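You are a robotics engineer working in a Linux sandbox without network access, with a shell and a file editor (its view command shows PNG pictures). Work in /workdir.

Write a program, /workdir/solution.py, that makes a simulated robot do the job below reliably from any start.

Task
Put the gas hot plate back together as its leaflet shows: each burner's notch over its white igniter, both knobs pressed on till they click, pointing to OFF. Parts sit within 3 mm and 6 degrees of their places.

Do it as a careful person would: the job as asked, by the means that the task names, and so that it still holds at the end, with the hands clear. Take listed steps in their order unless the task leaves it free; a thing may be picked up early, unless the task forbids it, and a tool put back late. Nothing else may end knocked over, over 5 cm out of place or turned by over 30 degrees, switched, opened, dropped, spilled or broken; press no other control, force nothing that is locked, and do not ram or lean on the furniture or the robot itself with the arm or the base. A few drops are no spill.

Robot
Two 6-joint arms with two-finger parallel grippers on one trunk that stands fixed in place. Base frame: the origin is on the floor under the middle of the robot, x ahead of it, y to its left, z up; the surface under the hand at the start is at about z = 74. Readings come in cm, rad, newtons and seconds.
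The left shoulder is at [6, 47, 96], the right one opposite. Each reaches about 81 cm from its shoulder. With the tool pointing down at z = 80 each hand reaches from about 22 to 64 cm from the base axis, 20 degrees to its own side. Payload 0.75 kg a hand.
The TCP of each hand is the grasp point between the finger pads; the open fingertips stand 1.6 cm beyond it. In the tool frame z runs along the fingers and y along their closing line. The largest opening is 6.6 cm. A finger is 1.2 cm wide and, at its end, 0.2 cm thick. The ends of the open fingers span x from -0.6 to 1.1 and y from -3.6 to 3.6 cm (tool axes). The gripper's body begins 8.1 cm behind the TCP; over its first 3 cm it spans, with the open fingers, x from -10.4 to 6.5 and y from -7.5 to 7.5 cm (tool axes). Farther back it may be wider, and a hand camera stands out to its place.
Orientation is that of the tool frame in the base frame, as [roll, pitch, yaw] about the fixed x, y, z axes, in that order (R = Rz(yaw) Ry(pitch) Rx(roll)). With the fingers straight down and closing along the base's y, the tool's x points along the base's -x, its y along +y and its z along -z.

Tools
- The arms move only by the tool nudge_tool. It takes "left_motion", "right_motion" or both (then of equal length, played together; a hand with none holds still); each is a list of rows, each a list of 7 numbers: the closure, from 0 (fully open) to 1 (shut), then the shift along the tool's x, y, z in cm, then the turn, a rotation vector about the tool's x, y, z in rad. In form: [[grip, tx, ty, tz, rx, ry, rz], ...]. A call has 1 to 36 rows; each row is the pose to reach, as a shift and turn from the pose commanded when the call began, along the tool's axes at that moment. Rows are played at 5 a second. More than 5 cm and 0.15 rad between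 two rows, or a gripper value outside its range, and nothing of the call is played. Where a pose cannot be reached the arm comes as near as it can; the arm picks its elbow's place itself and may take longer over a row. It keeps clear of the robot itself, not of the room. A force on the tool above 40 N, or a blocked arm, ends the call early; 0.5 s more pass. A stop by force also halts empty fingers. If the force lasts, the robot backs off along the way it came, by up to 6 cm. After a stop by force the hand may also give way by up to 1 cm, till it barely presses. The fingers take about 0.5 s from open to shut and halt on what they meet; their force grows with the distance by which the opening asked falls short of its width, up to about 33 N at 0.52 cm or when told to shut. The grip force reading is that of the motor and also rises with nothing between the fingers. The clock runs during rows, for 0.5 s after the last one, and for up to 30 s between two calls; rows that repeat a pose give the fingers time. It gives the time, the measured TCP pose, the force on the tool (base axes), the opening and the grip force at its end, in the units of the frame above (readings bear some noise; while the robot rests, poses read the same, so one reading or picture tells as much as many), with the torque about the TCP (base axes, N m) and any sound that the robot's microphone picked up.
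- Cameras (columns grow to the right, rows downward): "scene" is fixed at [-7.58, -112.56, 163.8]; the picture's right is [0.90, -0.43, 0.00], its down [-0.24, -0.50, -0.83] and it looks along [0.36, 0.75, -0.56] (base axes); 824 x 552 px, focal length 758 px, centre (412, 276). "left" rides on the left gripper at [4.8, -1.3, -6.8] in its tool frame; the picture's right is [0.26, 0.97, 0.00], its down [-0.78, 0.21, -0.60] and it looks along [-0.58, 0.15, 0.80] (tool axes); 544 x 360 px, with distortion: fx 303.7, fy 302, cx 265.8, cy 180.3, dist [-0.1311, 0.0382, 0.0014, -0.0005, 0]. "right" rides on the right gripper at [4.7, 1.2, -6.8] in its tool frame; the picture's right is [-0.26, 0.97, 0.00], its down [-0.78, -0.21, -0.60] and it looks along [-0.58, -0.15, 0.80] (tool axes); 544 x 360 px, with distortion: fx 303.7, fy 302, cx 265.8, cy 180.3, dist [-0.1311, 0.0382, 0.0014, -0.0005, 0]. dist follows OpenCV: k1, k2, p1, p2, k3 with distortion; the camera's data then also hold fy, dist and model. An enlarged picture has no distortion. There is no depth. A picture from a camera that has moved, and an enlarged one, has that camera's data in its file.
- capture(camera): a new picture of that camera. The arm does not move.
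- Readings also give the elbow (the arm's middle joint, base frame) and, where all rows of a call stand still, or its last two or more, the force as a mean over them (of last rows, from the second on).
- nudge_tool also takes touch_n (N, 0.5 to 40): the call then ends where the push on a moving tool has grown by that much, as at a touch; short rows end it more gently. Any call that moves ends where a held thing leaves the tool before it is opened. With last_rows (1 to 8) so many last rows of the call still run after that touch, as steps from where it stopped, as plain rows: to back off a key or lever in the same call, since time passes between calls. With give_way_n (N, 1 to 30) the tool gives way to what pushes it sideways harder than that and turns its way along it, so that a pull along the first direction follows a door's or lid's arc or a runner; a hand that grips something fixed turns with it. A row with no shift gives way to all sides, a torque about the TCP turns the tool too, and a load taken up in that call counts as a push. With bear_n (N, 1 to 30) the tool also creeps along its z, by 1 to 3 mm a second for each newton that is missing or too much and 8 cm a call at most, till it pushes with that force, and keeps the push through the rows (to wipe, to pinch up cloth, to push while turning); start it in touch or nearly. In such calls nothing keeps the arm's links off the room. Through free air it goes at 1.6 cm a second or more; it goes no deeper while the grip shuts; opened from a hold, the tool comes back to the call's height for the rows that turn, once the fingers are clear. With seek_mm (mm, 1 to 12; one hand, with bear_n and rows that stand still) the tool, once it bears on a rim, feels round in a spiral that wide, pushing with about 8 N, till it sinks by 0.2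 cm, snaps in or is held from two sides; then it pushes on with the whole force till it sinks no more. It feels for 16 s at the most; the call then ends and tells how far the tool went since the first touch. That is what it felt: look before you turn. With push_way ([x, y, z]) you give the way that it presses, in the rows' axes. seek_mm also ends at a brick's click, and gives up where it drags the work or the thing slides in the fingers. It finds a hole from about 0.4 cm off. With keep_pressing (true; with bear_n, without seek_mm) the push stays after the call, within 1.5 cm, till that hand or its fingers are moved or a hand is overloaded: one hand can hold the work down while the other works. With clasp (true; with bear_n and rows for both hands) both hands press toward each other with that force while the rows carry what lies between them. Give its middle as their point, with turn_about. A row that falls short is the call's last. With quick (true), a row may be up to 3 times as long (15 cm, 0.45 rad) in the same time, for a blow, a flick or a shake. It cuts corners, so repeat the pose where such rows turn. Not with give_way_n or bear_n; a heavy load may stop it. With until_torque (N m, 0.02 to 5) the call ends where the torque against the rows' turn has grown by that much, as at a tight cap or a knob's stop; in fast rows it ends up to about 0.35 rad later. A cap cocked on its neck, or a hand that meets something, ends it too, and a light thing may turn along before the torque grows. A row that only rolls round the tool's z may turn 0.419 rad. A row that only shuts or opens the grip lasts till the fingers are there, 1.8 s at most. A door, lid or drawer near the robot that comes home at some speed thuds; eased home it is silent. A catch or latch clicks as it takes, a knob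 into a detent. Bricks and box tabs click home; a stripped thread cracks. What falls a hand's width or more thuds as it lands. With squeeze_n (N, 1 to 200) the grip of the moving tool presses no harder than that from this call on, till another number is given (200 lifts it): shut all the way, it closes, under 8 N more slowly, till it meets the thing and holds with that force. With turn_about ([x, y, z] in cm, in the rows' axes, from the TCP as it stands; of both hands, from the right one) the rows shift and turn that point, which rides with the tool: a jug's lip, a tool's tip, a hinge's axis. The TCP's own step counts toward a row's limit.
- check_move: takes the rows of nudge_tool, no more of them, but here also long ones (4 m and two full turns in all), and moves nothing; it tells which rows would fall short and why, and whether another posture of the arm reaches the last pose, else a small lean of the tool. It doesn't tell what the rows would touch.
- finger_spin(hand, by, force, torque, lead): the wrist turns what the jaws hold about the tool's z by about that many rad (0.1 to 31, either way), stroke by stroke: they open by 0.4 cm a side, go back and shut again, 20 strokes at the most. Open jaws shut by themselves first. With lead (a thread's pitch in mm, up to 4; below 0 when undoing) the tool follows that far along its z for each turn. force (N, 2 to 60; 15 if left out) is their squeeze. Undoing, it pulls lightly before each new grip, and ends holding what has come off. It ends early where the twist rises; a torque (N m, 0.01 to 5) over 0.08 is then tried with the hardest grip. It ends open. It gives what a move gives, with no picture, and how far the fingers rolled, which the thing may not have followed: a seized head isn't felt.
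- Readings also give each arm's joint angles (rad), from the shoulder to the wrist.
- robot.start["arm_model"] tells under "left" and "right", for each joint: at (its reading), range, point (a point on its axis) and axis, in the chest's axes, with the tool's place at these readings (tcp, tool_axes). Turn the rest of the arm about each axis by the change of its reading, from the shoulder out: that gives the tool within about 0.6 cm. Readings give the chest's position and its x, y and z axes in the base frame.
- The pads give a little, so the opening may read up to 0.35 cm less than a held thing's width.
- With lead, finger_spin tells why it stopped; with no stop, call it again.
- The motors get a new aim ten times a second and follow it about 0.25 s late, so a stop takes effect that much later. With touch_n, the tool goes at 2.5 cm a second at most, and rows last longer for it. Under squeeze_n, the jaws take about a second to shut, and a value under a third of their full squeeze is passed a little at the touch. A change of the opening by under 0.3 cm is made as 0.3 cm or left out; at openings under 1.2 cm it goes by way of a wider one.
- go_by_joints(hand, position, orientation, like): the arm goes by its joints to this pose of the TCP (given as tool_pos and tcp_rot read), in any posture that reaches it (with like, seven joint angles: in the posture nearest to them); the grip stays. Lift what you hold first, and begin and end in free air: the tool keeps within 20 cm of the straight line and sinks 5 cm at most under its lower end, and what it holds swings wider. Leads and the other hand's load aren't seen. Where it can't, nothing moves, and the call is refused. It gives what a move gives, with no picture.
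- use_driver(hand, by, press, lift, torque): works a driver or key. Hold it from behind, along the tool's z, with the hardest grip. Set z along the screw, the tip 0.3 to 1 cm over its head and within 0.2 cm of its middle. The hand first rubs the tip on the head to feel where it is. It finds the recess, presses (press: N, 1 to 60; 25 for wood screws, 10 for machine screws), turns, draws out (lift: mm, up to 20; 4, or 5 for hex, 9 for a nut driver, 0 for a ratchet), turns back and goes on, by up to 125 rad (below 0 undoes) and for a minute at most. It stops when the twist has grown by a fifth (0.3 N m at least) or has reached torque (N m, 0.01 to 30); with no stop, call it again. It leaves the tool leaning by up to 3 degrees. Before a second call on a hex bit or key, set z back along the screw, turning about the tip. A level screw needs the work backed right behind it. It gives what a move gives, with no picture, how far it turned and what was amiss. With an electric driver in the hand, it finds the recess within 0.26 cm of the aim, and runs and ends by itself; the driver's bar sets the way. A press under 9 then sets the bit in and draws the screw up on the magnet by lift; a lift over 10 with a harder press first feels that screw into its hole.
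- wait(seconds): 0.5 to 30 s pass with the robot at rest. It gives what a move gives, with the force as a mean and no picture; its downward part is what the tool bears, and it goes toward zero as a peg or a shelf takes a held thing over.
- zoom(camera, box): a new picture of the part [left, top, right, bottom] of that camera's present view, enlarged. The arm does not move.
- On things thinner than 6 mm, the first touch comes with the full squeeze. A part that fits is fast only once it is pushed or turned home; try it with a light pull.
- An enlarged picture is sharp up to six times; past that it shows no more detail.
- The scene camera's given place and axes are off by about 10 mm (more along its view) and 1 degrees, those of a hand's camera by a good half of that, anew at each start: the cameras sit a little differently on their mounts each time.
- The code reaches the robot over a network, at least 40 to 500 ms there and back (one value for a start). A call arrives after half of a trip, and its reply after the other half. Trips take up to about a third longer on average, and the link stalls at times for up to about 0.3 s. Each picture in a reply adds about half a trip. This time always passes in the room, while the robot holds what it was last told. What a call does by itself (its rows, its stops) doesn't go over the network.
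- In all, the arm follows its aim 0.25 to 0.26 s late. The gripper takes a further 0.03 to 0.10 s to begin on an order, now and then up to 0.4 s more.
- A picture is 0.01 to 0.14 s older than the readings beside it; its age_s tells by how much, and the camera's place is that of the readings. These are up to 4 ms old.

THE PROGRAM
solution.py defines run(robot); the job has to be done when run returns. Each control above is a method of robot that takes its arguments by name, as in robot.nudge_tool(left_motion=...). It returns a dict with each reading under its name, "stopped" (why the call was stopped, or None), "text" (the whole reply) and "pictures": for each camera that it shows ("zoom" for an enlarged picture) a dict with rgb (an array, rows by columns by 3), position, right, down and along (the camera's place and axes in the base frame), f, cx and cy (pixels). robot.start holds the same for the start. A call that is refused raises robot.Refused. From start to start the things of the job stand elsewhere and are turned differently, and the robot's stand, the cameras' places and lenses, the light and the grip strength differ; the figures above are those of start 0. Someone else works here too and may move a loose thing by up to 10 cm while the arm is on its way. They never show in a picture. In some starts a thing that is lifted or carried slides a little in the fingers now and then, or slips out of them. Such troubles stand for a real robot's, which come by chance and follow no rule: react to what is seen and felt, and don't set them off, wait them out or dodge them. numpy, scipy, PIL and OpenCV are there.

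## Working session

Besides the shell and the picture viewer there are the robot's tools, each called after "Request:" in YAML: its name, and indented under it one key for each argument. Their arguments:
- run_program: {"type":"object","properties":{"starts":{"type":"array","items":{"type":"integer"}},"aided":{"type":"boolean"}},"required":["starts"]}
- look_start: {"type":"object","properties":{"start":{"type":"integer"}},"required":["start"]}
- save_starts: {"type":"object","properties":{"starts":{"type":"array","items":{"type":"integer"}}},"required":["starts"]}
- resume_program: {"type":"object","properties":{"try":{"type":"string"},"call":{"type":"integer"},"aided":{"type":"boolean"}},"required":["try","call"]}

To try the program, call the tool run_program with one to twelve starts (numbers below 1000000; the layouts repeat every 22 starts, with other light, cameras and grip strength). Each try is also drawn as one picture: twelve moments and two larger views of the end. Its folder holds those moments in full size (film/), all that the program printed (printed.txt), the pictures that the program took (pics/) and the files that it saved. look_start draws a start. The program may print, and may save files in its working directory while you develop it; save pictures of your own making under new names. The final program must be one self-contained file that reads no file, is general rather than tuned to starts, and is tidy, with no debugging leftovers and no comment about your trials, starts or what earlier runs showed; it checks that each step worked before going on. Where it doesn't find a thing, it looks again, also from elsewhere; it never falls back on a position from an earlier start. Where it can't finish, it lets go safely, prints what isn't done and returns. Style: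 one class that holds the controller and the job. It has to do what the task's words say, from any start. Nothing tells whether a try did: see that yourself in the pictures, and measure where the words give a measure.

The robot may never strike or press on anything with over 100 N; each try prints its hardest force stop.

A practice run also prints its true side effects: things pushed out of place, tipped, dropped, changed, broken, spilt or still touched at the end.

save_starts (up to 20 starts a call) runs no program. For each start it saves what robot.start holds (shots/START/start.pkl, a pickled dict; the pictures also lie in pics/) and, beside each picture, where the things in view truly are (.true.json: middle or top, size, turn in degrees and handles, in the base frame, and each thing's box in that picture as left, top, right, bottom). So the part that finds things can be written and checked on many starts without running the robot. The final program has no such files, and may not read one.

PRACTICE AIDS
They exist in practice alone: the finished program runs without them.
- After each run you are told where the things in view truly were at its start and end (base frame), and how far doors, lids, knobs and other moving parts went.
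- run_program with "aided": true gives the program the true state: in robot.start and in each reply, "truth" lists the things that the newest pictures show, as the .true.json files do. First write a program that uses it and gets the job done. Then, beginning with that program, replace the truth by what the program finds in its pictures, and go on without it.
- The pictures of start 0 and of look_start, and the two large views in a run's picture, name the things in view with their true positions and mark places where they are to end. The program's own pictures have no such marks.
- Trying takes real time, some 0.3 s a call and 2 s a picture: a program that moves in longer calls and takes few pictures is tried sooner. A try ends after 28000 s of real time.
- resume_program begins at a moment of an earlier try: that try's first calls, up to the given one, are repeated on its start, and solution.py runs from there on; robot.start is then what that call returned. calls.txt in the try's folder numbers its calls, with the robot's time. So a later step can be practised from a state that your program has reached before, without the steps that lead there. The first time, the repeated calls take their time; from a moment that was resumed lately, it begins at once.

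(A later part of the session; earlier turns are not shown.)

```bash
cd /workdir && cat src/c_vision.py src/d_maps.py
```

```text
# ---------------------------------------------------------------- pictures

def project(lens, points):
    """Pixels of points given in the camera's frame."""
    x, y = np.moveaxis(points[..., :2] / np.maximum(points[..., 2:], 0.1), -1, 0)
    k1, k2, p1, p2, _ = lens.distortion
    r2 = np.minimum(x * x + y * y, 3)
    radial = 1 + k1 * r2 + k2 * r2 * r2
    return np.stack([x * radial + 2 * p1 * x * y + p2 * (r2 + 2 * x * x),
                     y * radial + p1 * (r2 + 2 * y * y) + 2 * p2 * x * y], -1) * lens.focal + lens.centre


def rays_through(lens, pixels):
    """Directions of pixels, in the camera's frame."""
    flat = ((pixels - lens.centre) / lens.focal).reshape(-1, 1, 2)
    flat = cv2.undistortPoints(flat, np.eye(3), lens.distortion)[:, 0]
    return np.c_[flat, np.ones(len(flat))]


def sample(image, pixels):
    pixels = pixels.astype(np.float32)
    return cv2.remap(image, pixels[..., 0], pixels[..., 1], cv2.INTER_LINEAR, borderMode=cv2.BORDER_REPLICATE)


def pixels_of(view, points):
    return project(view.lens, apply(inv(view.pose), points))


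def in_sight(view, points):
    """Whether points fall into the picture and not onto the robot's own fingers."""
    local = apply(inv(view.pose), points)
    column, row = np.moveaxis(np.round(project(view.lens, local)).astype(int), -1, 0)
    rows, columns = view.free.shape
    return view.free[np.clip(row, 0, rows - 1), np.clip(column, 0, columns - 1)] & (local[..., Z] > 2)


def free_of_fingers(size, lens, mount, opening):
    """Mask of the pixels that the fingers leave free, without the picture's border."""
    mask = np.pad(np.zeros((size[0] - 2, size[1] - 2), np.uint8), 1, constant_values=1)
    window = np.float32([[-1.2, -0.8], [1.2, -0.8], [1.2, 0.8], [-1.2, 0.8]])
    for sign in (1, -1):
        root = np.c_[tuple(grid([-2, 2.3], sign * (opening / 2 + np.array([1.1, 8])), [-3.4, -5.5]))]
        for points in (finger_points(opening, sign, [0, 7]), root):
            points = apply(inv(mount), points)
            hull = cv2.convexHull(np.float32(points[:, :2] / np.maximum(points[:, 2:], 0.2)))
            area, corners = cv2.intersectConvexConvex(hull, window)
            if area > 0:
                border = np.linspace(corners[:, 0], np.roll(corners[:, 0], -1, 0), 12, axis=1).reshape(-1, 2)
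                cv2.fillPoly(mask, [np.int32(np.round(project(lens, np.c_[border, np.ones(len(border))])))], 1)
    return cv2.dilate(mask, np.ones((9, 9), np.uint8)) == 0


def outline(shape, pose, view, others):
    """The shape's edge points that show in the view, with their normals and colour contrasts."""
    eye = (inv(pose) @ view.pose)[:3, 3]
    x, y, _, radius, low, high, _, _, rounding = shape.tubes[shape.tubes[:, 5] - shape.tubes[:, 4] > 0.3].T
    bearing = np.arctan2(eye[Y] - y, eye[X] - x)
    spread = np.arccos(np.minimum(radius / np.hypot(eye[X] - x, eye[Y] - y), 1))
    flanks = [np.c_[x + radius * np.cos(angle), y + radius * np.sin(angle), low + (high - low) * share,
                    np.tile([0, 0, 1], (len(x), 1)), rounding]
              for angle in (bearing + spread, bearing - spread) for share in (0.2, 0.4, 0.6, 0.8)]
    edges = np.vstack([shape.edges, *flanks])
    edges = edges[in_sight(view, apply(pose, edges[:, :3]))]
    points, normals = edges[:, :3], unit(np.cross(edges[:, 3:6], edges[:, :3] - eye))
    rays = np.vstack([points + 0.02 * normals, points - 0.02 * normals]) - eye
    depth, material = cast(shape, eye, rays)
    for other, other_pose in others:
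        other_depth, other_material = cast(other.hull, (inv(other_pose) @ view.pose)[:3, 3],
                                           rays @ (inv(other_pose) @ pose)[:3, :3].T)
        depth, material = np.minimum(depth, other_depth), np.where(other_depth < depth, other_material, material)
    depth, material = depth.reshape(2, -1), material.reshape(2, -1)
    mix = CONTRAST[material[0], material[1]]
    seen = mix.any(1) & (np.abs(depth.min(0) - 1) * norm(points - eye, axis=1) < 0.25)
    outward = normals * np.where(depth[0] > depth[1], 1, -1)[:, None]
    points = points + outward * edges[:, 6:]
    rays = (points + 0.02 * outward - eye)[seen]
    seen[seen] = (1 - cast(shape.hull, eye, rays)[0]) * norm(rays, axis=1) < 0.25 + 1.5 * edges[seen, 6]
    return Record(points=points[seen], normals=normals[seen], mix=mix[seen])


def edge_pixels(lens, pose, edges):
    """For a pose in the camera's frame: the edges' pixels and normals, and their slopes by that pose."""
    points, normals = apply(pose, edges.points), edges.normals @ pose[:3, :3].T
    pixels = project(lens, points)
    across = unit(project(lens, points + 0.01 * np.cross(normals, unit(points))) - pixels)[:, ::-1] * [-1, 1]
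    across *= np.sign(((project(lens, points + 0.01 * normals) - pixels) * across).sum(1))[:, None]
    slopes = np.stack([((project(lens, points + 1e-3 * pose[:3, axis]) - pixels) * across).sum(1) / 1e-3
                       for axis in (X, Y, Z)], 1)
    return pixels, across, np.c_[slopes, np.cross(edges.points, slopes)]


def find_edges(image, pixels, across, mix, reach):
    """Offset and strength of the likeliest edge across each pixel, within the reach."""
    steps = np.arange(-reach - 3, reach + 3.01, 0.5)
    lines = pixels[:, None] + steps[:, None] * across[:, None]
    colours = sum(sample(image, lines + k * across[:, None, ::-1] * [-1, 1]) for k in (-1, 0, 1)) / 3
    rise = 2 * gaussian_filter1d(np.einsum("nsc,nc->ns", colours, mix), 1.4, axis=1, order=1)
    before, here, after, steps = rise[:, 5:-7], rise[:, 6:-6], rise[:, 7:-5], steps[6:-6]
    merit = np.where((here > before) & (here >= after) & (here > 2), np.minimum(here, 25 + 0.2 * here), 0)
    best = np.arange(len(pixels)), (merit * np.exp(-(steps / reach) ** 2)).argmax(1)
    fine = (before - after)[best] / np.minimum((before - 2 * here + after)[best], -1e-6)
    return steps[best[1]] + 0.25 * np.clip(fine, -1, 1), np.where(merit[best] > 0, here[best], 0)


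def fit_edges(edges_in, pose, views, doubt, reaches, roughness=0.0):
    """Moves a pose until its edges lie on those in the views.

    doubt holds the standard deviations of the pose at the outset, reaches the search widths (cm)
    of the rounds. The result's score is the share of the edge points that were found.
    """
    prior, guess = np.diag(1 / np.square(doubt)), pose
    for number, reach in enumerate(reaches):
        if number % 2 == 0:
            outlines = [(view, edges_in(view, pose)) for view in views]
        rows = []
        for view, edges in outlines:
            if len(edges.points):
                local = inv(view.pose) @ pose
                scale = view.lens.focal[0] / np.median(apply(local, edges.points)[:, Z])
                width = np.clip((reach + roughness) * scale, 2, 40)
                pixels, across, slopes = edge_pixels(view.lens, local, edges)
                offset, strength = find_edges(view.image, pixels, across, edges.mix, width)
                rows.append(np.c_[slopes, offset, strength, np.tile([width, scale], (len(offset), 1))])
        if sum(map(len, rows)) < 12:
            return Record(pose=guess, score=0.0, count=0, certainty=0 * prior)
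        slopes, (offset, strength, width, scale) = np.vstack(rows)[:, :6], np.vstack(rows)[:, 6:].T
        step, home = np.zeros(6), to_vector(inv(pose) @ guess)
        for narrowing in 0.7 ** np.arange(6):
            spread = np.maximum(0.4 * width * narrowing, np.maximum(0.35, (0.015 + 1.5 * roughness) * scale))
            weight = 0.15 * np.minimum(strength / 15, 1) / (spread + (offset - slopes @ step) ** 2 / spread) ** 2
            certainty = (slopes.T * weight) @ slopes
            step = np.linalg.solve(certainty + prior, (slopes.T * weight) @ offset + prior @ home)
        pose = pose @ from_vector(step)
    found = (np.abs(offset - slopes @ step) < np.maximum(0.9, (0.045 + roughness) * scale)) & (strength > 3)
    return Record(pose=pose, score=found.mean(), count=found.sum(), certainty=certainty)


WIDE, NARROW = (0.8, 0.6, 0.4, 0.25, 0.15, 0.1, 0.08, 0.08), (0.3, 0.2, 0.12, 0.08, 0.08, 0.08)


def fit(shape, pose, views, doubt, reaches=NARROW, others=(), pivot=np.eye(4)):
    """Fits a shape among others; the doubt holds at the pivot, a frame fixed to the shape."""
    def edges_in(view, at):
        edges = outline(shape, at @ inv(pivot), view, others)
        return Record(points=apply(inv(pivot), edges.points), normals=edges.normals @ pivot[:3, :3], mix=edges.mix)

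    found = fit_edges(edges_in, pose @ pivot, views, doubt, reaches, shape.roughness)
    found.pose = found.pose @ inv(pivot)
    return found


def slide_onto_edges(shape, pose, view, reach):
    """The pose swung about the camera, by up to reach pixels, to where its outline matches best."""
    edges = outline(shape, pose, view, ())
    if len(edges.points) < 12:
        return pose
    pixels, across, _ = edge_pixels(view.lens, inv(view.pose) @ pose, edges)
    blurred = cv2.GaussianBlur(view.image, (0, 0), 2)
    slopes = np.dstack([cv2.Sobel(blurred, -1, 1, 0), cv2.Sobel(blurred, -1, 0, 1)]) / 8 * view.free[..., None]
    slopes = np.pad(slopes, ((reach + 40,) * 2, (reach + 40,) * 2, (0, 0)))
    some = slice(None, None, len(pixels) // 250 + 1)
    mixes = np.c_[edges.mix * across[:, :1], edges.mix * across[:, 1:]][some]
    middle, span, tries = pixels.mean(0), 2 * reach + 1, []
    for angle in (0, -0.035, 0.035):
        corners = np.round((pixels[some] - middle) @ turn(Z, angle)[:2, :2].T + middle).astype(int) + 40
        match = sum(np.clip(slopes[y:y + span:2, x:x + span:2] @ mix, 0, 5) for (x, y), mix in zip(corners, mixes))
        row, column = np.unravel_index(match.argmax(), match.shape)
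        tries.append((match.max(), angle, 2 * column - reach, 2 * row - reach))
    _, angle, *moved = max(tries)
    old, new = unit(rays_through(view.lens, np.array([middle, middle + moved])))
    swing = from_vector([0, 0, 0, *angle * new]) @ from_vector([0, 0, 0, *np.cross(old, new)])
    return view.pose @ swing @ inv(view.pose) @ pose


def fit_mount(side, lens, image):
    """The camera's pose on the hand, from a picture of its own wide open fingers."""
    mount, lines = MOUNT[side], []
    for sign in (1, -1):
        tip, back = finger_points(FULL_OPENING - 0.017, sign, [0, 1]).reshape(2, 4, 3)
        for start, run, count in ((tip[0], tip[2] - tip[0], 10), (tip[1], 2.6 * (back[1] - tip[1]), 16),
                                  (tip[2], 3.6 * (back[2] - tip[2]), 16), (tip[0], tip[1] - tip[0], 2)):
            points = start + np.linspace(0, 1, count + 2)[1:-1, None] * run
            normals = unit(np.cross(run, points - mount[:3, 3]))
            outward = np.sign(((points - [0.2, sign * (FULL_OPENING / 2 + 0.3), 0]) * normals).sum(1))
            lines.append(np.c_[points, normals * outward[:, None]])
    lines = np.vstack(lines)
    edges = Record(points=lines[:, :3], normals=lines[:, 3:], mix=np.tile([0.45, 0.35, 0.2], (len(lines), 1)))
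    _, across, _ = edge_pixels(lens, inv(mount), edges)
    light = cv2.GaussianBlur(np.log(image @ np.float32(edges.mix[0]) + 10), (0, 0), 2)
    slopes = np.dstack([cv2.Sobel(light, -1, 1, 0), cv2.Sobel(light, -1, 0, 1)]) / 8
    moves = np.c_[tuple(grid(np.linspace(-1.4, 1.4, 36), np.linspace(-1.4, 1.4, 36), np.linspace(-1.8, 1.8, 25)))]
    pixels = project(lens, apply(inv(mount), edges.points) - moves[:, None])
    match = np.clip((sample(slopes, pixels) * across).sum(-1), -0.02, 0.06).sum(1)
    view = Record(image=image, lens=lens, pose=mount @ shift(*moves[match.argmax()]))
    hand = fit_edges(lambda *_: edges, np.eye(4), [view], [0.4] * 3 + [0.007] * 3, (0.2, 0.15, 0.1, 0.06, 0.06))
    return inv(hand.pose) @ view.pose, hand.score


def face_notch(kind, pose, views):
    """A burner's pose turned so that x points at its notch."""
    angles = np.arange(720) * DEG / 2
    inner = kind.radius - 0.84
    along, across = np.linspace(inner + 0.12, kind.radius - 0.2, 6), np.linspace(-0.25, 0.25, 6)
    lines = [(np.c_[along, np.full(6, sign * 0.36)], [0, sign * 0.06]) for sign in (1, -1)]
    lines.append((np.c_[np.full(6, inner), across], [-0.05, 0]))
    total, seen = np.zeros((3, 720)), np.zeros((3, 720))
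    for view in views:
        for k, (line, step) in enumerate(lines):
            points = apply(pose @ turn(Z, angles), np.c_[np.vstack([line + step, line - step]), np.full(12, 1.98)])
            colours = np.log(sample(view.image, pixels_of(view, points)) + 20)
            visible = in_sight(view, points).all(1)
            total[k] += visible * np.sqrt(norm((colours[:, :6] - colours[:, 6:]).mean(1), axis=1))
            seen[k] += visible
    merit = gaussian_filter1d((total / np.maximum(seen, 1)).sum(0), 2, mode="wrap")
    return pose @ turn(Z, angles[merit.argmax()])


# ---------------------------------------------------------------- maps of the table from above

CELL = 0.25
MAP_X, MAP_Y = np.meshgrid(np.arange(10, 100, CELL), np.arange(-80, 80, CELL), indexing="ij")


def cells_of(points):
    return (np.clip((points[..., X] - MAP_X[0, 0]) / CELL + 0.5, 0, MAP_X.shape[0] - 1).astype(int),
            np.clip((points[..., Y] - MAP_Y[0, 0]) / CELL + 0.5, 0, MAP_Y.shape[1] - 1).astype(int))


def distance_from(pose):
    return np.hypot(MAP_X - pose[X, 3], MAP_Y - pose[Y, 3])


def widen(heights, radius):
    size = 2 * round(radius / CELL) + 1
    return cv2.dilate(heights, cv2.getStructuringElement(cv2.MORPH_ELLIPSE, (size, size)))


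def from_above(view, height):
    """The picture laid on the map at that height, and where it shows anything."""
    points = np.dstack([MAP_X, MAP_Y, np.full(MAP_X.shape, height)])
    return sample(view.image, pixels_of(view, points)), in_sight(view, points)


def heights_of(shape, pose, radius):
    """Map of the height of a shape's upper side; zero beside it."""
    near = distance_from(pose) < radius
    eye = pose[:3, 3] + [0, 0, 1000]
    rays = np.c_[MAP_X[near], MAP_Y[near], np.full(near.sum(), pose[Z, 3])] - eye
    depth, _ = cast(shape.hull, apply(inv(pose), eye[None])[0], rays @ pose[:3, :3])
    heights = np.zeros(MAP_X.shape, np.float32)
    heights[near] = np.maximum(eye[Z] - 1000 * depth, 0)
    return heights


def best_matches(evidence, template, radius, yaws, count):
    """(merit, pose) of the places where the map agrees best with template(x, y), turned by any yaw."""
    steps = np.arange(-radius, radius + CELL / 2, CELL)
    x, y = np.meshgrid(steps, steps, indexing="ij")
    merit, best_yaw = np.full(MAP_X.shape, -np.inf, np.float32), np.zeros(MAP_X.shape)
    for yaw in yaws:
        kernel = np.float32(template(x * np.cos(yaw) + y * np.sin(yaw), y * np.cos(yaw) - x * np.sin(yaw)))
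        match = cv2.filter2D(np.float32(evidence), -1, kernel / kernel[kernel > 0].sum(),
                             borderType=cv2.BORDER_CONSTANT)
        merit, best_yaw = np.maximum(merit, match), np.where(match > merit, yaw, best_yaw)
    matches = []
    for _ in range(count):
        cell = np.unravel_index(merit.argmax(), merit.shape)
        matches.append((float(merit[cell]), shift(MAP_X[cell], MAP_Y[cell], 0) @ turn(Z, best_yaw[cell])))
        merit[distance_from(matches[-1][1]) < 3] = -np.inf
    return matches


def plate_template(x, y):
    beyond = np.maximum(np.abs(x) - 11, np.abs(y) - 19)
    boss = np.hypot(x - BURNER_X, np.abs(y) - SEAT_Y) < 2.9
    return np.where(boss, -3, np.where(beyond < 0, 1, np.where(beyond < 2, -1, 0)))


def find_plate(view, top):
    """The best fit of the plate in one view, given roughly the height of its top."""
    colours, seen = from_above(view, top)
    red, green, blue = np.moveaxis(colours + 1, -1, 0)
    evidence = seen * np.where((red > 1.3 * green) & (red > 1.15 * blue) & (green < 1.25 * blue), 1, -1)
    fits = []
    for _, spot in best_matches(evidence, plate_template, 24, DEG * np.arange(0, 360, 5), 3):
        for flip, rise in zip(*grid([0, np.pi], [0, -1.5, 1.5])):
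            pose = slide_onto_edges(PLATE, shift(0, 0, top + rise) @ spot @ turn(Z, flip), view, 40)
            fits.append(fit(PLATE, pose, [view], [3, 3, 3, 0.1, 0.1, 0.2], (1.5, 1.2, *WIDE)))
        if any(result.score > 0.7 and result.count > 200 for result in fits):
            break
    return max(fits, key=lambda result: result.score * result.count)
```

```bash
cd /workdir && sed -n 1,400p src/e_job.py
```

```text
# ---------------------------------------------------------------- the job

TABLE_Z, BOARD_THICKNESS = 74.0, 1.2
UP = np.array([0.0, 0.0, 1.0])
PAD = shift(PAD_X, 0, 1.0)
RUN_UP = DEG * np.array([0.7, 1.6, 1.5, 1.2, 1.6, 1.2])
SEEN = 0.55


def log(*a): #DBG
    with open("log.txt", "a") as f: print(*a, file=f) #DBG
class Trouble(Exception):
    """A step did not go as planned."""


class Stopped(Trouble):
    """The robot ended a motion on its force reading, which the joints' friction alone can bring about."""


class HotPlateJob:
    """Drives both arms through the steps of the leaflet."""

    def __init__(self, robot):
        self.robot, self.state = robot, robot.start
        self.plate, self.first_plate, self.board, self.parts = None, None, [], []
        self.seats = [Record(kind=kind, pose=shift(0, y, 0) @ kind.seat, part=None, done=False) for kind, y in STEPS]
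        self.clicks = 0
        self.arms = []
        for name, side in (("left", LEFT), ("right", RIGHT)):
            arm = Record(name=name, side=side, offsets=np.zeros(6), base=np.zeros(3), mount=MOUNT[side],
                         opening=FULL_OPENING, part=None, lag=np.zeros(6), sense=np.ones(6), up=UP,
                         in_step=False, parked=False)
            self.read(arm)
            arm.aim = arm.joints
            self.arms.append(arm)

    # ------------------------------------------------------------ readings

    def read(self, arm):
        pose = shift(*self.state[f"{arm.name}_tool_pos"])
        pose[:3, :3] = Rotation.from_euler("xyz", self.state[f"{arm.name}_tcp_rot"]).as_matrix()
        arm.joints, arm.width = inverse(arm.side, pose), self.state[f"{arm.name}_grip_width"]

    @staticmethod
    def tool_at(arm, joints):
        return shift(*arm.base) @ forward(arm.side, joints + arm.offsets)

    def tool(self, arm):
        """Where the tool truly is."""
        return self.tool_at(arm, arm.joints)

    @staticmethod
    def solve(arm, tool):
        """The joint readings at which the tool is truly at this pose."""
        return inverse(arm.side, shift(*-arm.base) @ tool) - arm.offsets

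    def look(self, arm, around=None, radius=0.0):
        """A picture from the hand camera, enlarged around a point if one is given."""
        if around is None:
            picture = self.robot.capture(camera=arm.name)["pictures"][arm.name]
        else:
            local = apply(inv(self.tool(arm) @ arm.mount), around[None])[0]
            size = np.array(arm.size[::-1])
            half = size / 2 * np.clip(2 * radius * arm.lens.focal[1] / max(local[Z], 1) / size[1], 0.36, 0.98)
            middle = np.clip(project(arm.lens, local), half, size - half)
            box = np.r_[middle - half, middle + half]
            picture = self.robot.zoom(camera=arm.name, box=box.round().astype(int).tolist())["pictures"]["zoom"]
        lens = Record(focal=np.array([picture["f"], picture.get("fy", picture["f"])]),
                      centre=np.array([picture["cx"], picture["cy"]]) - 0.5,
                      distortion=np.array(picture.get("dist", np.zeros(5)), float))
        image = np.float32(picture["rgb"])
        if around is None:
            arm.lens, arm.size = lens, image.shape[:2]
        return Record(image=image, lens=lens, pose=self.tool(arm) @ arm.mount, arm=arm, joints=arm.joints,
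                      free=free_of_fingers(image.shape, lens, arm.mount, arm.width))

    # ------------------------------------------------------------ motion

    def play(self, arm, waypoints):
        """Runs the arm through these joint angles, in rows short enough for the robot."""
        path = [arm.aim]
        for joints in waypoints:
            poses = forward(arm.side, np.linspace(path[-1], joints, 9))
            moves = 8 * to_vector(inv(poses[:-1]) @ poses[1:])
            rows = 1 + int(max(norm(moves[:, :3], axis=1).max() / 3.5, norm(moves[:, 3:], axis=1).max() / 0.12))
            path += list(np.linspace(path[-1], joints, rows + 1)[1:])
        closure = 1 - arm.opening / FULL_OPENING
        arm.parked = False
        for first in range(0, len(path) - 1, 30):
            stretch = np.array(path[first:first + 31])
            poses = forward(arm.side, stretch)
            rows = [[closure, *row] for row in to_vector(inv(poses[0]) @ poses[1:]).tolist()]
            self.state = self.robot.nudge_tool(**{f"{arm.name}_motion": rows})
            self.read(arm)
            self.clicks += bool(re.search("heard.*(snap|click)", self.state["text"]))
            if "heard" in self.state["text"]: log("      " + re.search("heard.*", self.state["text"])[0]) #DBG
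            miss, stopped = to_vector(inv(poses[-1]) @ forward(arm.side, arm.joints)), self.state["stopped"]
            if stopped or norm(miss[:3]) > 8 or norm(miss[3:]) > 0.2:
                log("      STOP", stopped, arm.joints.round(2), self.state[arm.name + "_ft_force"], sys._getframe(1).f_code.co_name, sys._getframe(2).f_code.co_name) #DBG
                arm.aim, arm.in_step = arm.joints, False
                if stopped and "force" in stopped:
                    raise Stopped(f"the {arm.name} arm was stopped by force")
                raise Trouble(f"the {arm.name} arm stopped: {stopped or 'it fell short'}")
            arm.aim = stretch[-1]

    def get_in_step(self, arm):
        """Rows count from the robot's commanded pose; one absolute move makes that known again."""
        if not arm.in_step:
            pose = forward(arm.side, arm.aim)
            self.state = self.robot.go_by_joints(
                hand=arm.name, position=pose[:3, 3].tolist(), like=np.insert(arm.aim, 2, 0).tolist(),
                orientation=Rotation.from_matrix(pose[:3, :3]).as_euler("xyz").tolist())
            self.read(arm)
            arm.in_step = not self.state["stopped"]

    def set_opening(self, arm, opening):
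        arm.opening = min(opening, FULL_OPENING)
        self.play(arm, [arm.aim] * 3)

    def travel(self, arm, tool):
        """Brings the tool to a pose through free air, with the other arm out of the way."""
        for other in self.arms:
            if other is not arm and not other.parked:
                self.park(other)
        self.fly(arm, self.solve(arm, tool))

    def park(self, arm):
        self.fly(arm, inverse(arm.side, shift(27, -55 * arm.side, 104) @ hand_pose(np.pi, 0)))
        arm.parked = True

    def fly(self, arm, joints):
        """Goes to a posture, lifting the shoulder wherever things are near."""
        hull = hand_hull(arm.side, arm.width)[0]
        if arm.part:
            hull = np.vstack([hull, apply(inv(arm.grasp), arm.part.kind.shape.edges[::5, :3])])
        heights, band = self.flying_heights(), FRICTION * [0, 1, 1, 0, 0, 0]
        for attempt in range(6):
            path = np.linspace(arm.joints, joints, 2 + int(np.abs(joints - arm.joints) @ [25, 25, 15, 8, 8, 6]))
            for _ in range(3):
                points = apply(self.tool_at(arm, path), hull)
                lever = norm(points[..., :2] - shoulder(arm.side)[:2], axis=-1)
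                lacking = (heights[cells_of(points)] + attempt - points[..., Z]) / np.maximum(lever, 25)
                path[:, 1] -= maximum_filter1d(np.clip(lacking.max(1), 0, 0.2), 7)
            with suppress(Stopped):
                path = [path[0], path[0], *path, path[-1]] - SAG - band
                self.play(arm, [*path, *[joints - SAG + band] * 3])
                return self.get_in_step(arm)
        raise Trouble(f"the {arm.name} arm is blocked")

    @staticmethod
    def lead(arm, direction):
        """How far the aim must lie ahead of the joints: going down (1), at rest (0) or going up (-1)."""
        return direction * arm.sense * FRICTION - SAG + arm.lag

    def line_up(self, arm, goal):
        """Comes down on a tool pose with a run-up, so that each joint's friction always acts the same way."""
        joints = self.solve(arm, goal)
        start = joints - arm.sense * RUN_UP
        self.play(arm, [start + self.lead(arm, -1)] * 4 + list(np.linspace(start, joints, 11) + self.lead(arm, 1)))
        return joints - arm.joints

    def settle_over(self, arm, target, probes, tolerance):
        """Lines the tool up until the probes (tool frame) lie over their places.

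        target() looks and gives the tool pose that is wanted; the last one is returned.
        """
        goal, arm.lag = target(), np.zeros(6)
        arm.sense = np.where(self.solve(arm, shift(*-arm.up) @ goal) < self.solve(arm, goal), -1, 1)
        arm.sense[[1, 2, 4]] = 1, 1, -1
        for attempt in range(10):
            with suppress(Stopped):
                error = self.line_up(arm, goal)
                goal = target()
                miss = norm(np.cross(apply(self.tool(arm), probes) - apply(goal, probes), arm.up), axis=1).max()
                log(f"      settle {attempt} miss {miss:.2f} h {self.height_over(arm, goal):.2f} err", np.round(error / DEG, 2)) #DBG
                if miss < tolerance * (1 + 0.15 * attempt) and abs(self.height_over(arm, goal)) < 0.45:
                    return goal
                arm.lag = arm.lag + error * (0.4 if attempt else 0.7)
        raise Trouble(f"the {arm.name} hand could not be lined up")

    def glide(self, arm, goal, heights, direction):
        """Moves the tool along its way of approach, to these heights over a pose."""
        self.play(arm, self.solve(arm, shift(*np.outer(arm.up, heights)) @ goal) + self.lead(arm, direction))

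    def height_over(self, arm, goal):
        return (self.tool(arm) - goal)[:3, 3] @ arm.up

    def aimed_height(self, arm, goal):
        return (self.tool_at(arm, arm.aim - self.lead(arm, 1)) - goal)[:3, 3] @ arm.up

    def lower(self, arm, goal, beyond=0.5):
        """Lowers the tool onto a pose, aiming at most so far beyond it; gives the height that is left."""
        aim = self.aimed_height(arm, goal)
        limit = aim - self.height_over(arm, goal) - beyond
        with suppress(Stopped):
            while aim > limit and self.height_over(arm, goal) > 0.07:
                end = max(aim - max(self.height_over(arm, goal) - 0.12, 0.2), limit)
                self.glide(arm, goal, np.linspace(aim, end, 2 + int((aim - end) / 0.25))[1:], 1)
                aim = end
                log("      lower", round(aim, 2), (self.tool(arm) - goal)[:3, 3].round(2), self.state[arm.name + "_ft_force"]) #DBG
        return self.height_over(arm, goal)

    def press(self, arm, goal):
        """Pushes ever harder until a click is heard."""
        aim, clicks = self.aimed_height(arm, goal), self.clicks
        with suppress(Stopped):
            while aim > -3.5 and self.clicks == clicks:
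                aim -= 0.3
                self.glide(arm, goal, [aim + 0.15, aim], 1)
                log("      press", round(aim, 2), (self.tool(arm) - goal)[:3, 3].round(2), self.state[arm.name + "_ft_force"]) #DBG

    def rise(self, arm, height):
        goal = shift(*height * arm.up) @ self.tool(arm)
        for _ in range(4):
            with suppress(Stopped):
                start = min(self.height_over(arm, goal), 0)
                return self.glide(arm, goal, np.linspace(start, 0, 2 + int(-start / 0.5)), -1)
        raise Trouble(f"the {arm.name} hand is stuck")

    # ------------------------------------------------------------ room

    def board_level(self):
        return self.plate[Z, 3] - PLATE_HEIGHT

    def terrain(self, without=None):
        """Map of the height of the things on the table, the leaflets behind it and the robot's platform."""
        heights = np.full(MAP_X.shape, self.board_level())
        if without is not None and tilt_of(without.pose) > 10 * DEG:
            up, origin = without.pose[:3, 2:].T
            underside = origin[Z] - ((MAP_X - origin[X]) * up[X] + (MAP_Y - origin[Y]) * up[Y]) / up[Z]
            heights = np.where(distance_from(without.pose) < 6,
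                               np.clip(underside, heights - BOARD_THICKNESS, heights), heights)
        leaflets = np.minimum(TABLE_Z + 2 * (MAP_X - self.first_plate[X, 3] - 18), TABLE_Z + 28)
        heights = np.maximum.reduce([heights, leaflets, heights_of(PLATE, self.plate, 23)])
        heights[MAP_X < 20] = shoulder(LEFT)[Z] - 10
        for part in self.parts:
            if part is not without and all(part is not arm.part for arm in self.arms):
                heights = np.maximum(heights, heights_of(part.kind.shape, part.pose, part.kind.radius + 2))
        return np.float32(heights)

    def flying_heights(self):
        if self.plate is None:
            return np.full(MAP_X.shape, TABLE_Z + 16)
        return np.maximum(widen(self.terrain(), 2.5) + 1.5, self.plate[Z, 3] + 0.5)

    def room(self, part):
        """The terrain for handling a part, widened a little and a lot."""
        heights = self.terrain(part)
        for seat in self.seats:
            heights[(distance_from(self.plate @ seat.pose) < 3.1) & (heights < self.plate[Z, 3] + 2.2)] = self.plate[Z, 3]
        return widen(heights, 0.25), widen(heights, 1.25)

    def tool_costs(self, arm, tools, opening, room):
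        """Cost of tool poses by posture and by the room for the hand; infinite where they won't do."""
        costs = strain(self.solve(arm, tools))
        good = np.isfinite(costs)
        costs[good] += 0.5 * strain(self.solve(arm, shift(0, 0, 3) @ tools[good]))
        hull, margins = hand_hull(arm.side, opening)
        extra = []
        for some in np.array_split(tools[good], good.sum() // 3000 + 1):
            points = apply(some, hull)
            cells, level = cells_of(points), points[..., Z] - margins
            tight, wide = ((level - heights[cells]).min(-1) for heights in room)
            extra.append(np.where(tight < 0, np.inf, np.clip(-2 * wide, 0, 2)))
        costs[good] += np.concatenate(extra)
        return costs

    def viewpoints(self, arm, point, distance):
        """Tool poses that aim the camera at a point from so far, their costs and their directions from it."""
        tools = hand_pose(*grid(DEG * np.arange(0, 360, 15), DEG * np.arange(-10, 61, 10)))
        sights = apply(tools @ arm.mount, np.array([[0, -0.15 * distance, distance]]))[:, 0]
        tools[:, :3, 3] = point - sights
        heights = self.flying_heights()
        costs = self.tool_costs(arm, tools, FULL_OPENING, (heights, heights))
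        return tools, costs, unit((tools @ arm.mount)[:, :3, 3] - point)

    def look_from_above(self, point, distance, count=1, radius=None):
        """Pictures of a point by the empty hand that gets there best: from above, then from the side."""
        choices = [(arm, *self.viewpoints(arm, point, distance)) for arm in self.arms if not arm.part]
        arm, tools, costs, sights = min(choices, key=lambda choice: (
            choice[2] + 8 * (1 - choice[3][:, Z])).min() + 0.3 * choice[0].parked)
        first = (costs + 8 * (1 - sights[:, Z])).argmin()
        second = (costs + 6 * np.abs(norm(sights - sights[first], axis=1) - 0.6)).argmin()
        views = []
        for index in [first, second][:count]:
            if np.isfinite(costs[index]):
                self.travel(arm, tools[index])
                views.append(self.look(arm, point, radius) if radius else self.look(arm))
        return views

    # ------------------------------------------------------------ the hot plate, and calibration on it

    def find_hot_plate(self):
        """Looks over the table with either hand until the plate shows; gives its pose."""
        top = TABLE_Z + BOARD_THICKNESS + PLATE_HEIGHT
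        for x, y, heading in ((34, 14, 165), (38, 30, 180), (30, 4, 200), (40, 18, 130), (26, 20, 180)):
            for arm in self.arms:
                if not arm.part:
                    self.travel(arm, shift(x, -arm.side * y, 106) @ hand_pose(-arm.side * heading * DEG, 0))
                    found = find_plate(self.look(arm), top)
                    if found.score > 0.65 and found.count > 200:
                        return shift(*found.pose[:3, 3]) @ turn(Z, yaw_of(found.pose))
        raise Trouble("the hot plate was not found")

    def find_mount(self, arm, images):
        arm.mount, score = fit_mount(arm.side, arm.lens, np.mean(images, 0))
        log("mount", arm.name, to_vector(inv(MOUNT[arm.side]) @ arm.mount).round(3), round(score, 2)) #DBG

    def sight_plate(self, arm):
        """The plate as the camera sees it from many postures of the arm."""
        seats = apply(self.plate, np.array([[x, y, 0] for x in (KNOB_X, BURNER_X) for y in (SEAT_Y, -SEAT_Y)]))
        seats = seats[np.argsort(norm(seats - shoulder(arm.side), axis=1))]
        postures = []
        for point, distance in ((seats[0], 30), (seats[1], 24), (seats[2], 27), (seats[:2].mean(0), 21)):
            tools, costs, _ = self.viewpoints(arm, point, distance)
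            postures += list(self.solve(arm, tools[(costs < 4) & (tools[:, Z, 3] > self.plate[Z, 3] + 9)]))
        chosen = [min(postures, key=lambda joints: abs(joints[5]))]
        while len(chosen) < 9:
            spread = norm((np.array(postures)[:, None] - chosen) * [4, 4, 2, 1.5, 1.5, 0.5], axis=2).min(1)
            chosen.append(postures[spread.argmax()])
        views, sightings = [], []
        for joints in sorted(chosen, key=lambda joints: joints[5]):
            self.travel(arm, self.tool_at(arm, joints))
            views.append(self.look(arm))
        self.find_mount(arm, [view.image for view in views])
        for view in views:
            view.pose = self.tool_at(arm, view.joints) @ arm.mount
            view.free = free_of_fingers(view.image.shape, view.lens, arm.mount, FULL_OPENING)
            found = fit(PLATE, slide_onto_edges(PLATE, self.plate, view, 60), [view],
                        [3, 3, 3, 0.1, 0.1, 0.1], (1.5, 1.2, *WIDE))
            if found.score < 0.6:
                found = find_plate(view, self.plate[Z, 3])
            log("   plate view", round(found.score, 2), found.count, to_vector(inv(self.plate) @ found.pose).round(2)) #DBG
            if found.score > 0.6 and found.count > 120:
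                sightings.append((view, inv(view.pose) @ found.pose, found.certainty))
        return sightings

    def calibrate(self):
        """Learns the plate's pose, each arm's joint offsets and each camera's place on its hand."""
        for _ in range(3):
            self.plate = self.first_plate = self.find_hot_plate()
            sightings = [self.sight_plate(arm) for arm in sorted(self.arms, key=lambda arm: arm.parked)]
            if min(map(len, sightings)) >= 5 and self.adjust(sum(sightings, [])) > 0.85:
                self.first_plate = self.plate
                self.board += list(apply(self.plate, np.c_[tuple(grid([-9, 9], [-17, 17], [0]))])[:, :2])
                return
        raise Trouble("the arms could not be calibrated on the hot plate")

    def adjust(self, sightings):
        """Sets the plate's pose and the arms' errors to explain the sightings; gives the share explained."""
        plate, mounts = self.plate, [arm.mount for arm in self.arms]
        doubt = np.r_[5, 5, 5, 1, np.tile([0.03] * 6 + [0.25] * 3 + [0.03] * 3 + [0.004] * 3, 2)]
        noise = np.diag(np.square([0.04] * 3 + [0.002] * 3))
        weights = [inv(np.linalg.cholesky(inv(certainty + np.eye(6)) + noise)) for _, _, certainty in sightings]

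        def misfit(scaled):
            values = scaled * doubt
            self.plate = plate @ shift(*values[:3]) @ turn(Z, values[3])
            for arm, mount, own in zip(self.arms, mounts, values[4:].reshape(2, -1)):
                arm.offsets, arm.base, arm.mount = own[:6], own[6:9], from_vector(own[9:]) @ mount
            errors = [weight @ to_vector(inv(self.tool_at(view.arm, view.joints) @ view.arm.mount @ seen) @ self.plate)
                      for (view, seen, _), weight in zip(sightings, weights)]
            return np.concatenate([*errors, scaled])

        result = least_squares(misfit, np.zeros(len(doubt)), max_nfev=8)
        result = least_squares(misfit, result.x, loss="cauchy", f_scale=2.5, max_nfev=12)
        errors = misfit(result.x)[:-len(doubt)].reshape(-1, 6)
        log("calibrated", self.plate[:3, 3].round(2), round(yaw_of(self.plate) / DEG, 2), "rms", errors.std(0).round(2), len(errors)) #DBG
        for arm in self.arms: log("  ", (arm.offsets / DEG).round(2), arm.base.round(2)) #DBG
        return np.mean(norm(errors, axis=1) < 8)

    def plate_in(self, view):
        """The plate as this view shows it, which takes out what is left of the arm's errors; None if it has moved."""
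        for reaches in (NARROW, WIDE):
            found = fit(PLATE, self.plate, [view], [0.1] * 3 + [0.002] * 3, reaches, self.scenery())
            log(f"      plate {found.score:.2f} {found.count}", to_vector(inv(self.plate) @ found.pose).round(3)) #DBG
            if found.score > 0.45:
                return found.pose if found.count > 40 else self.plate
        return None

    def follow_plate(self):
        """Finds the plate again; what lies on it has gone along with it."""
        old, pose = self.plate, self.find_hot_plate()
        riders = [part for part in self.parts if part.pose[Z, 3] > old[Z, 3] - 1]
        self.plate = shift(0, 0, old[Z, 3] - pose[Z, 3]) @ pose
        for reaches in (None, WIDE):
            if reaches:
                views = [view for y in (-SEAT_Y, SEAT_Y) for view in self.look_from_above((pose @ shift(-3, y, 0))[:3, 3], 24)]
                self.plate = fit(PLATE, self.plate, views, [1, 1, 0.02, 1e-4, 1e-4, 0.05], reaches, self.scenery()).pose
            for part in riders:
                part.pose = self.plate @ inv(old) @ part.pose
            old = self.plate
        log("   FOLLOWED plate", self.plate[:3, 3].round(2), yaw_of(self.plate) / DEG) #DBG

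    # ------------------------------------------------------------ measuring the parts

    def scenery(self, without=None):
        """Shapes that can hide or lie behind another."""
        things = [(part.kind.shape, part.pose) for part in self.parts if part is not without]
        return things if without is None else things + [(PLATE, self.plate)]
```

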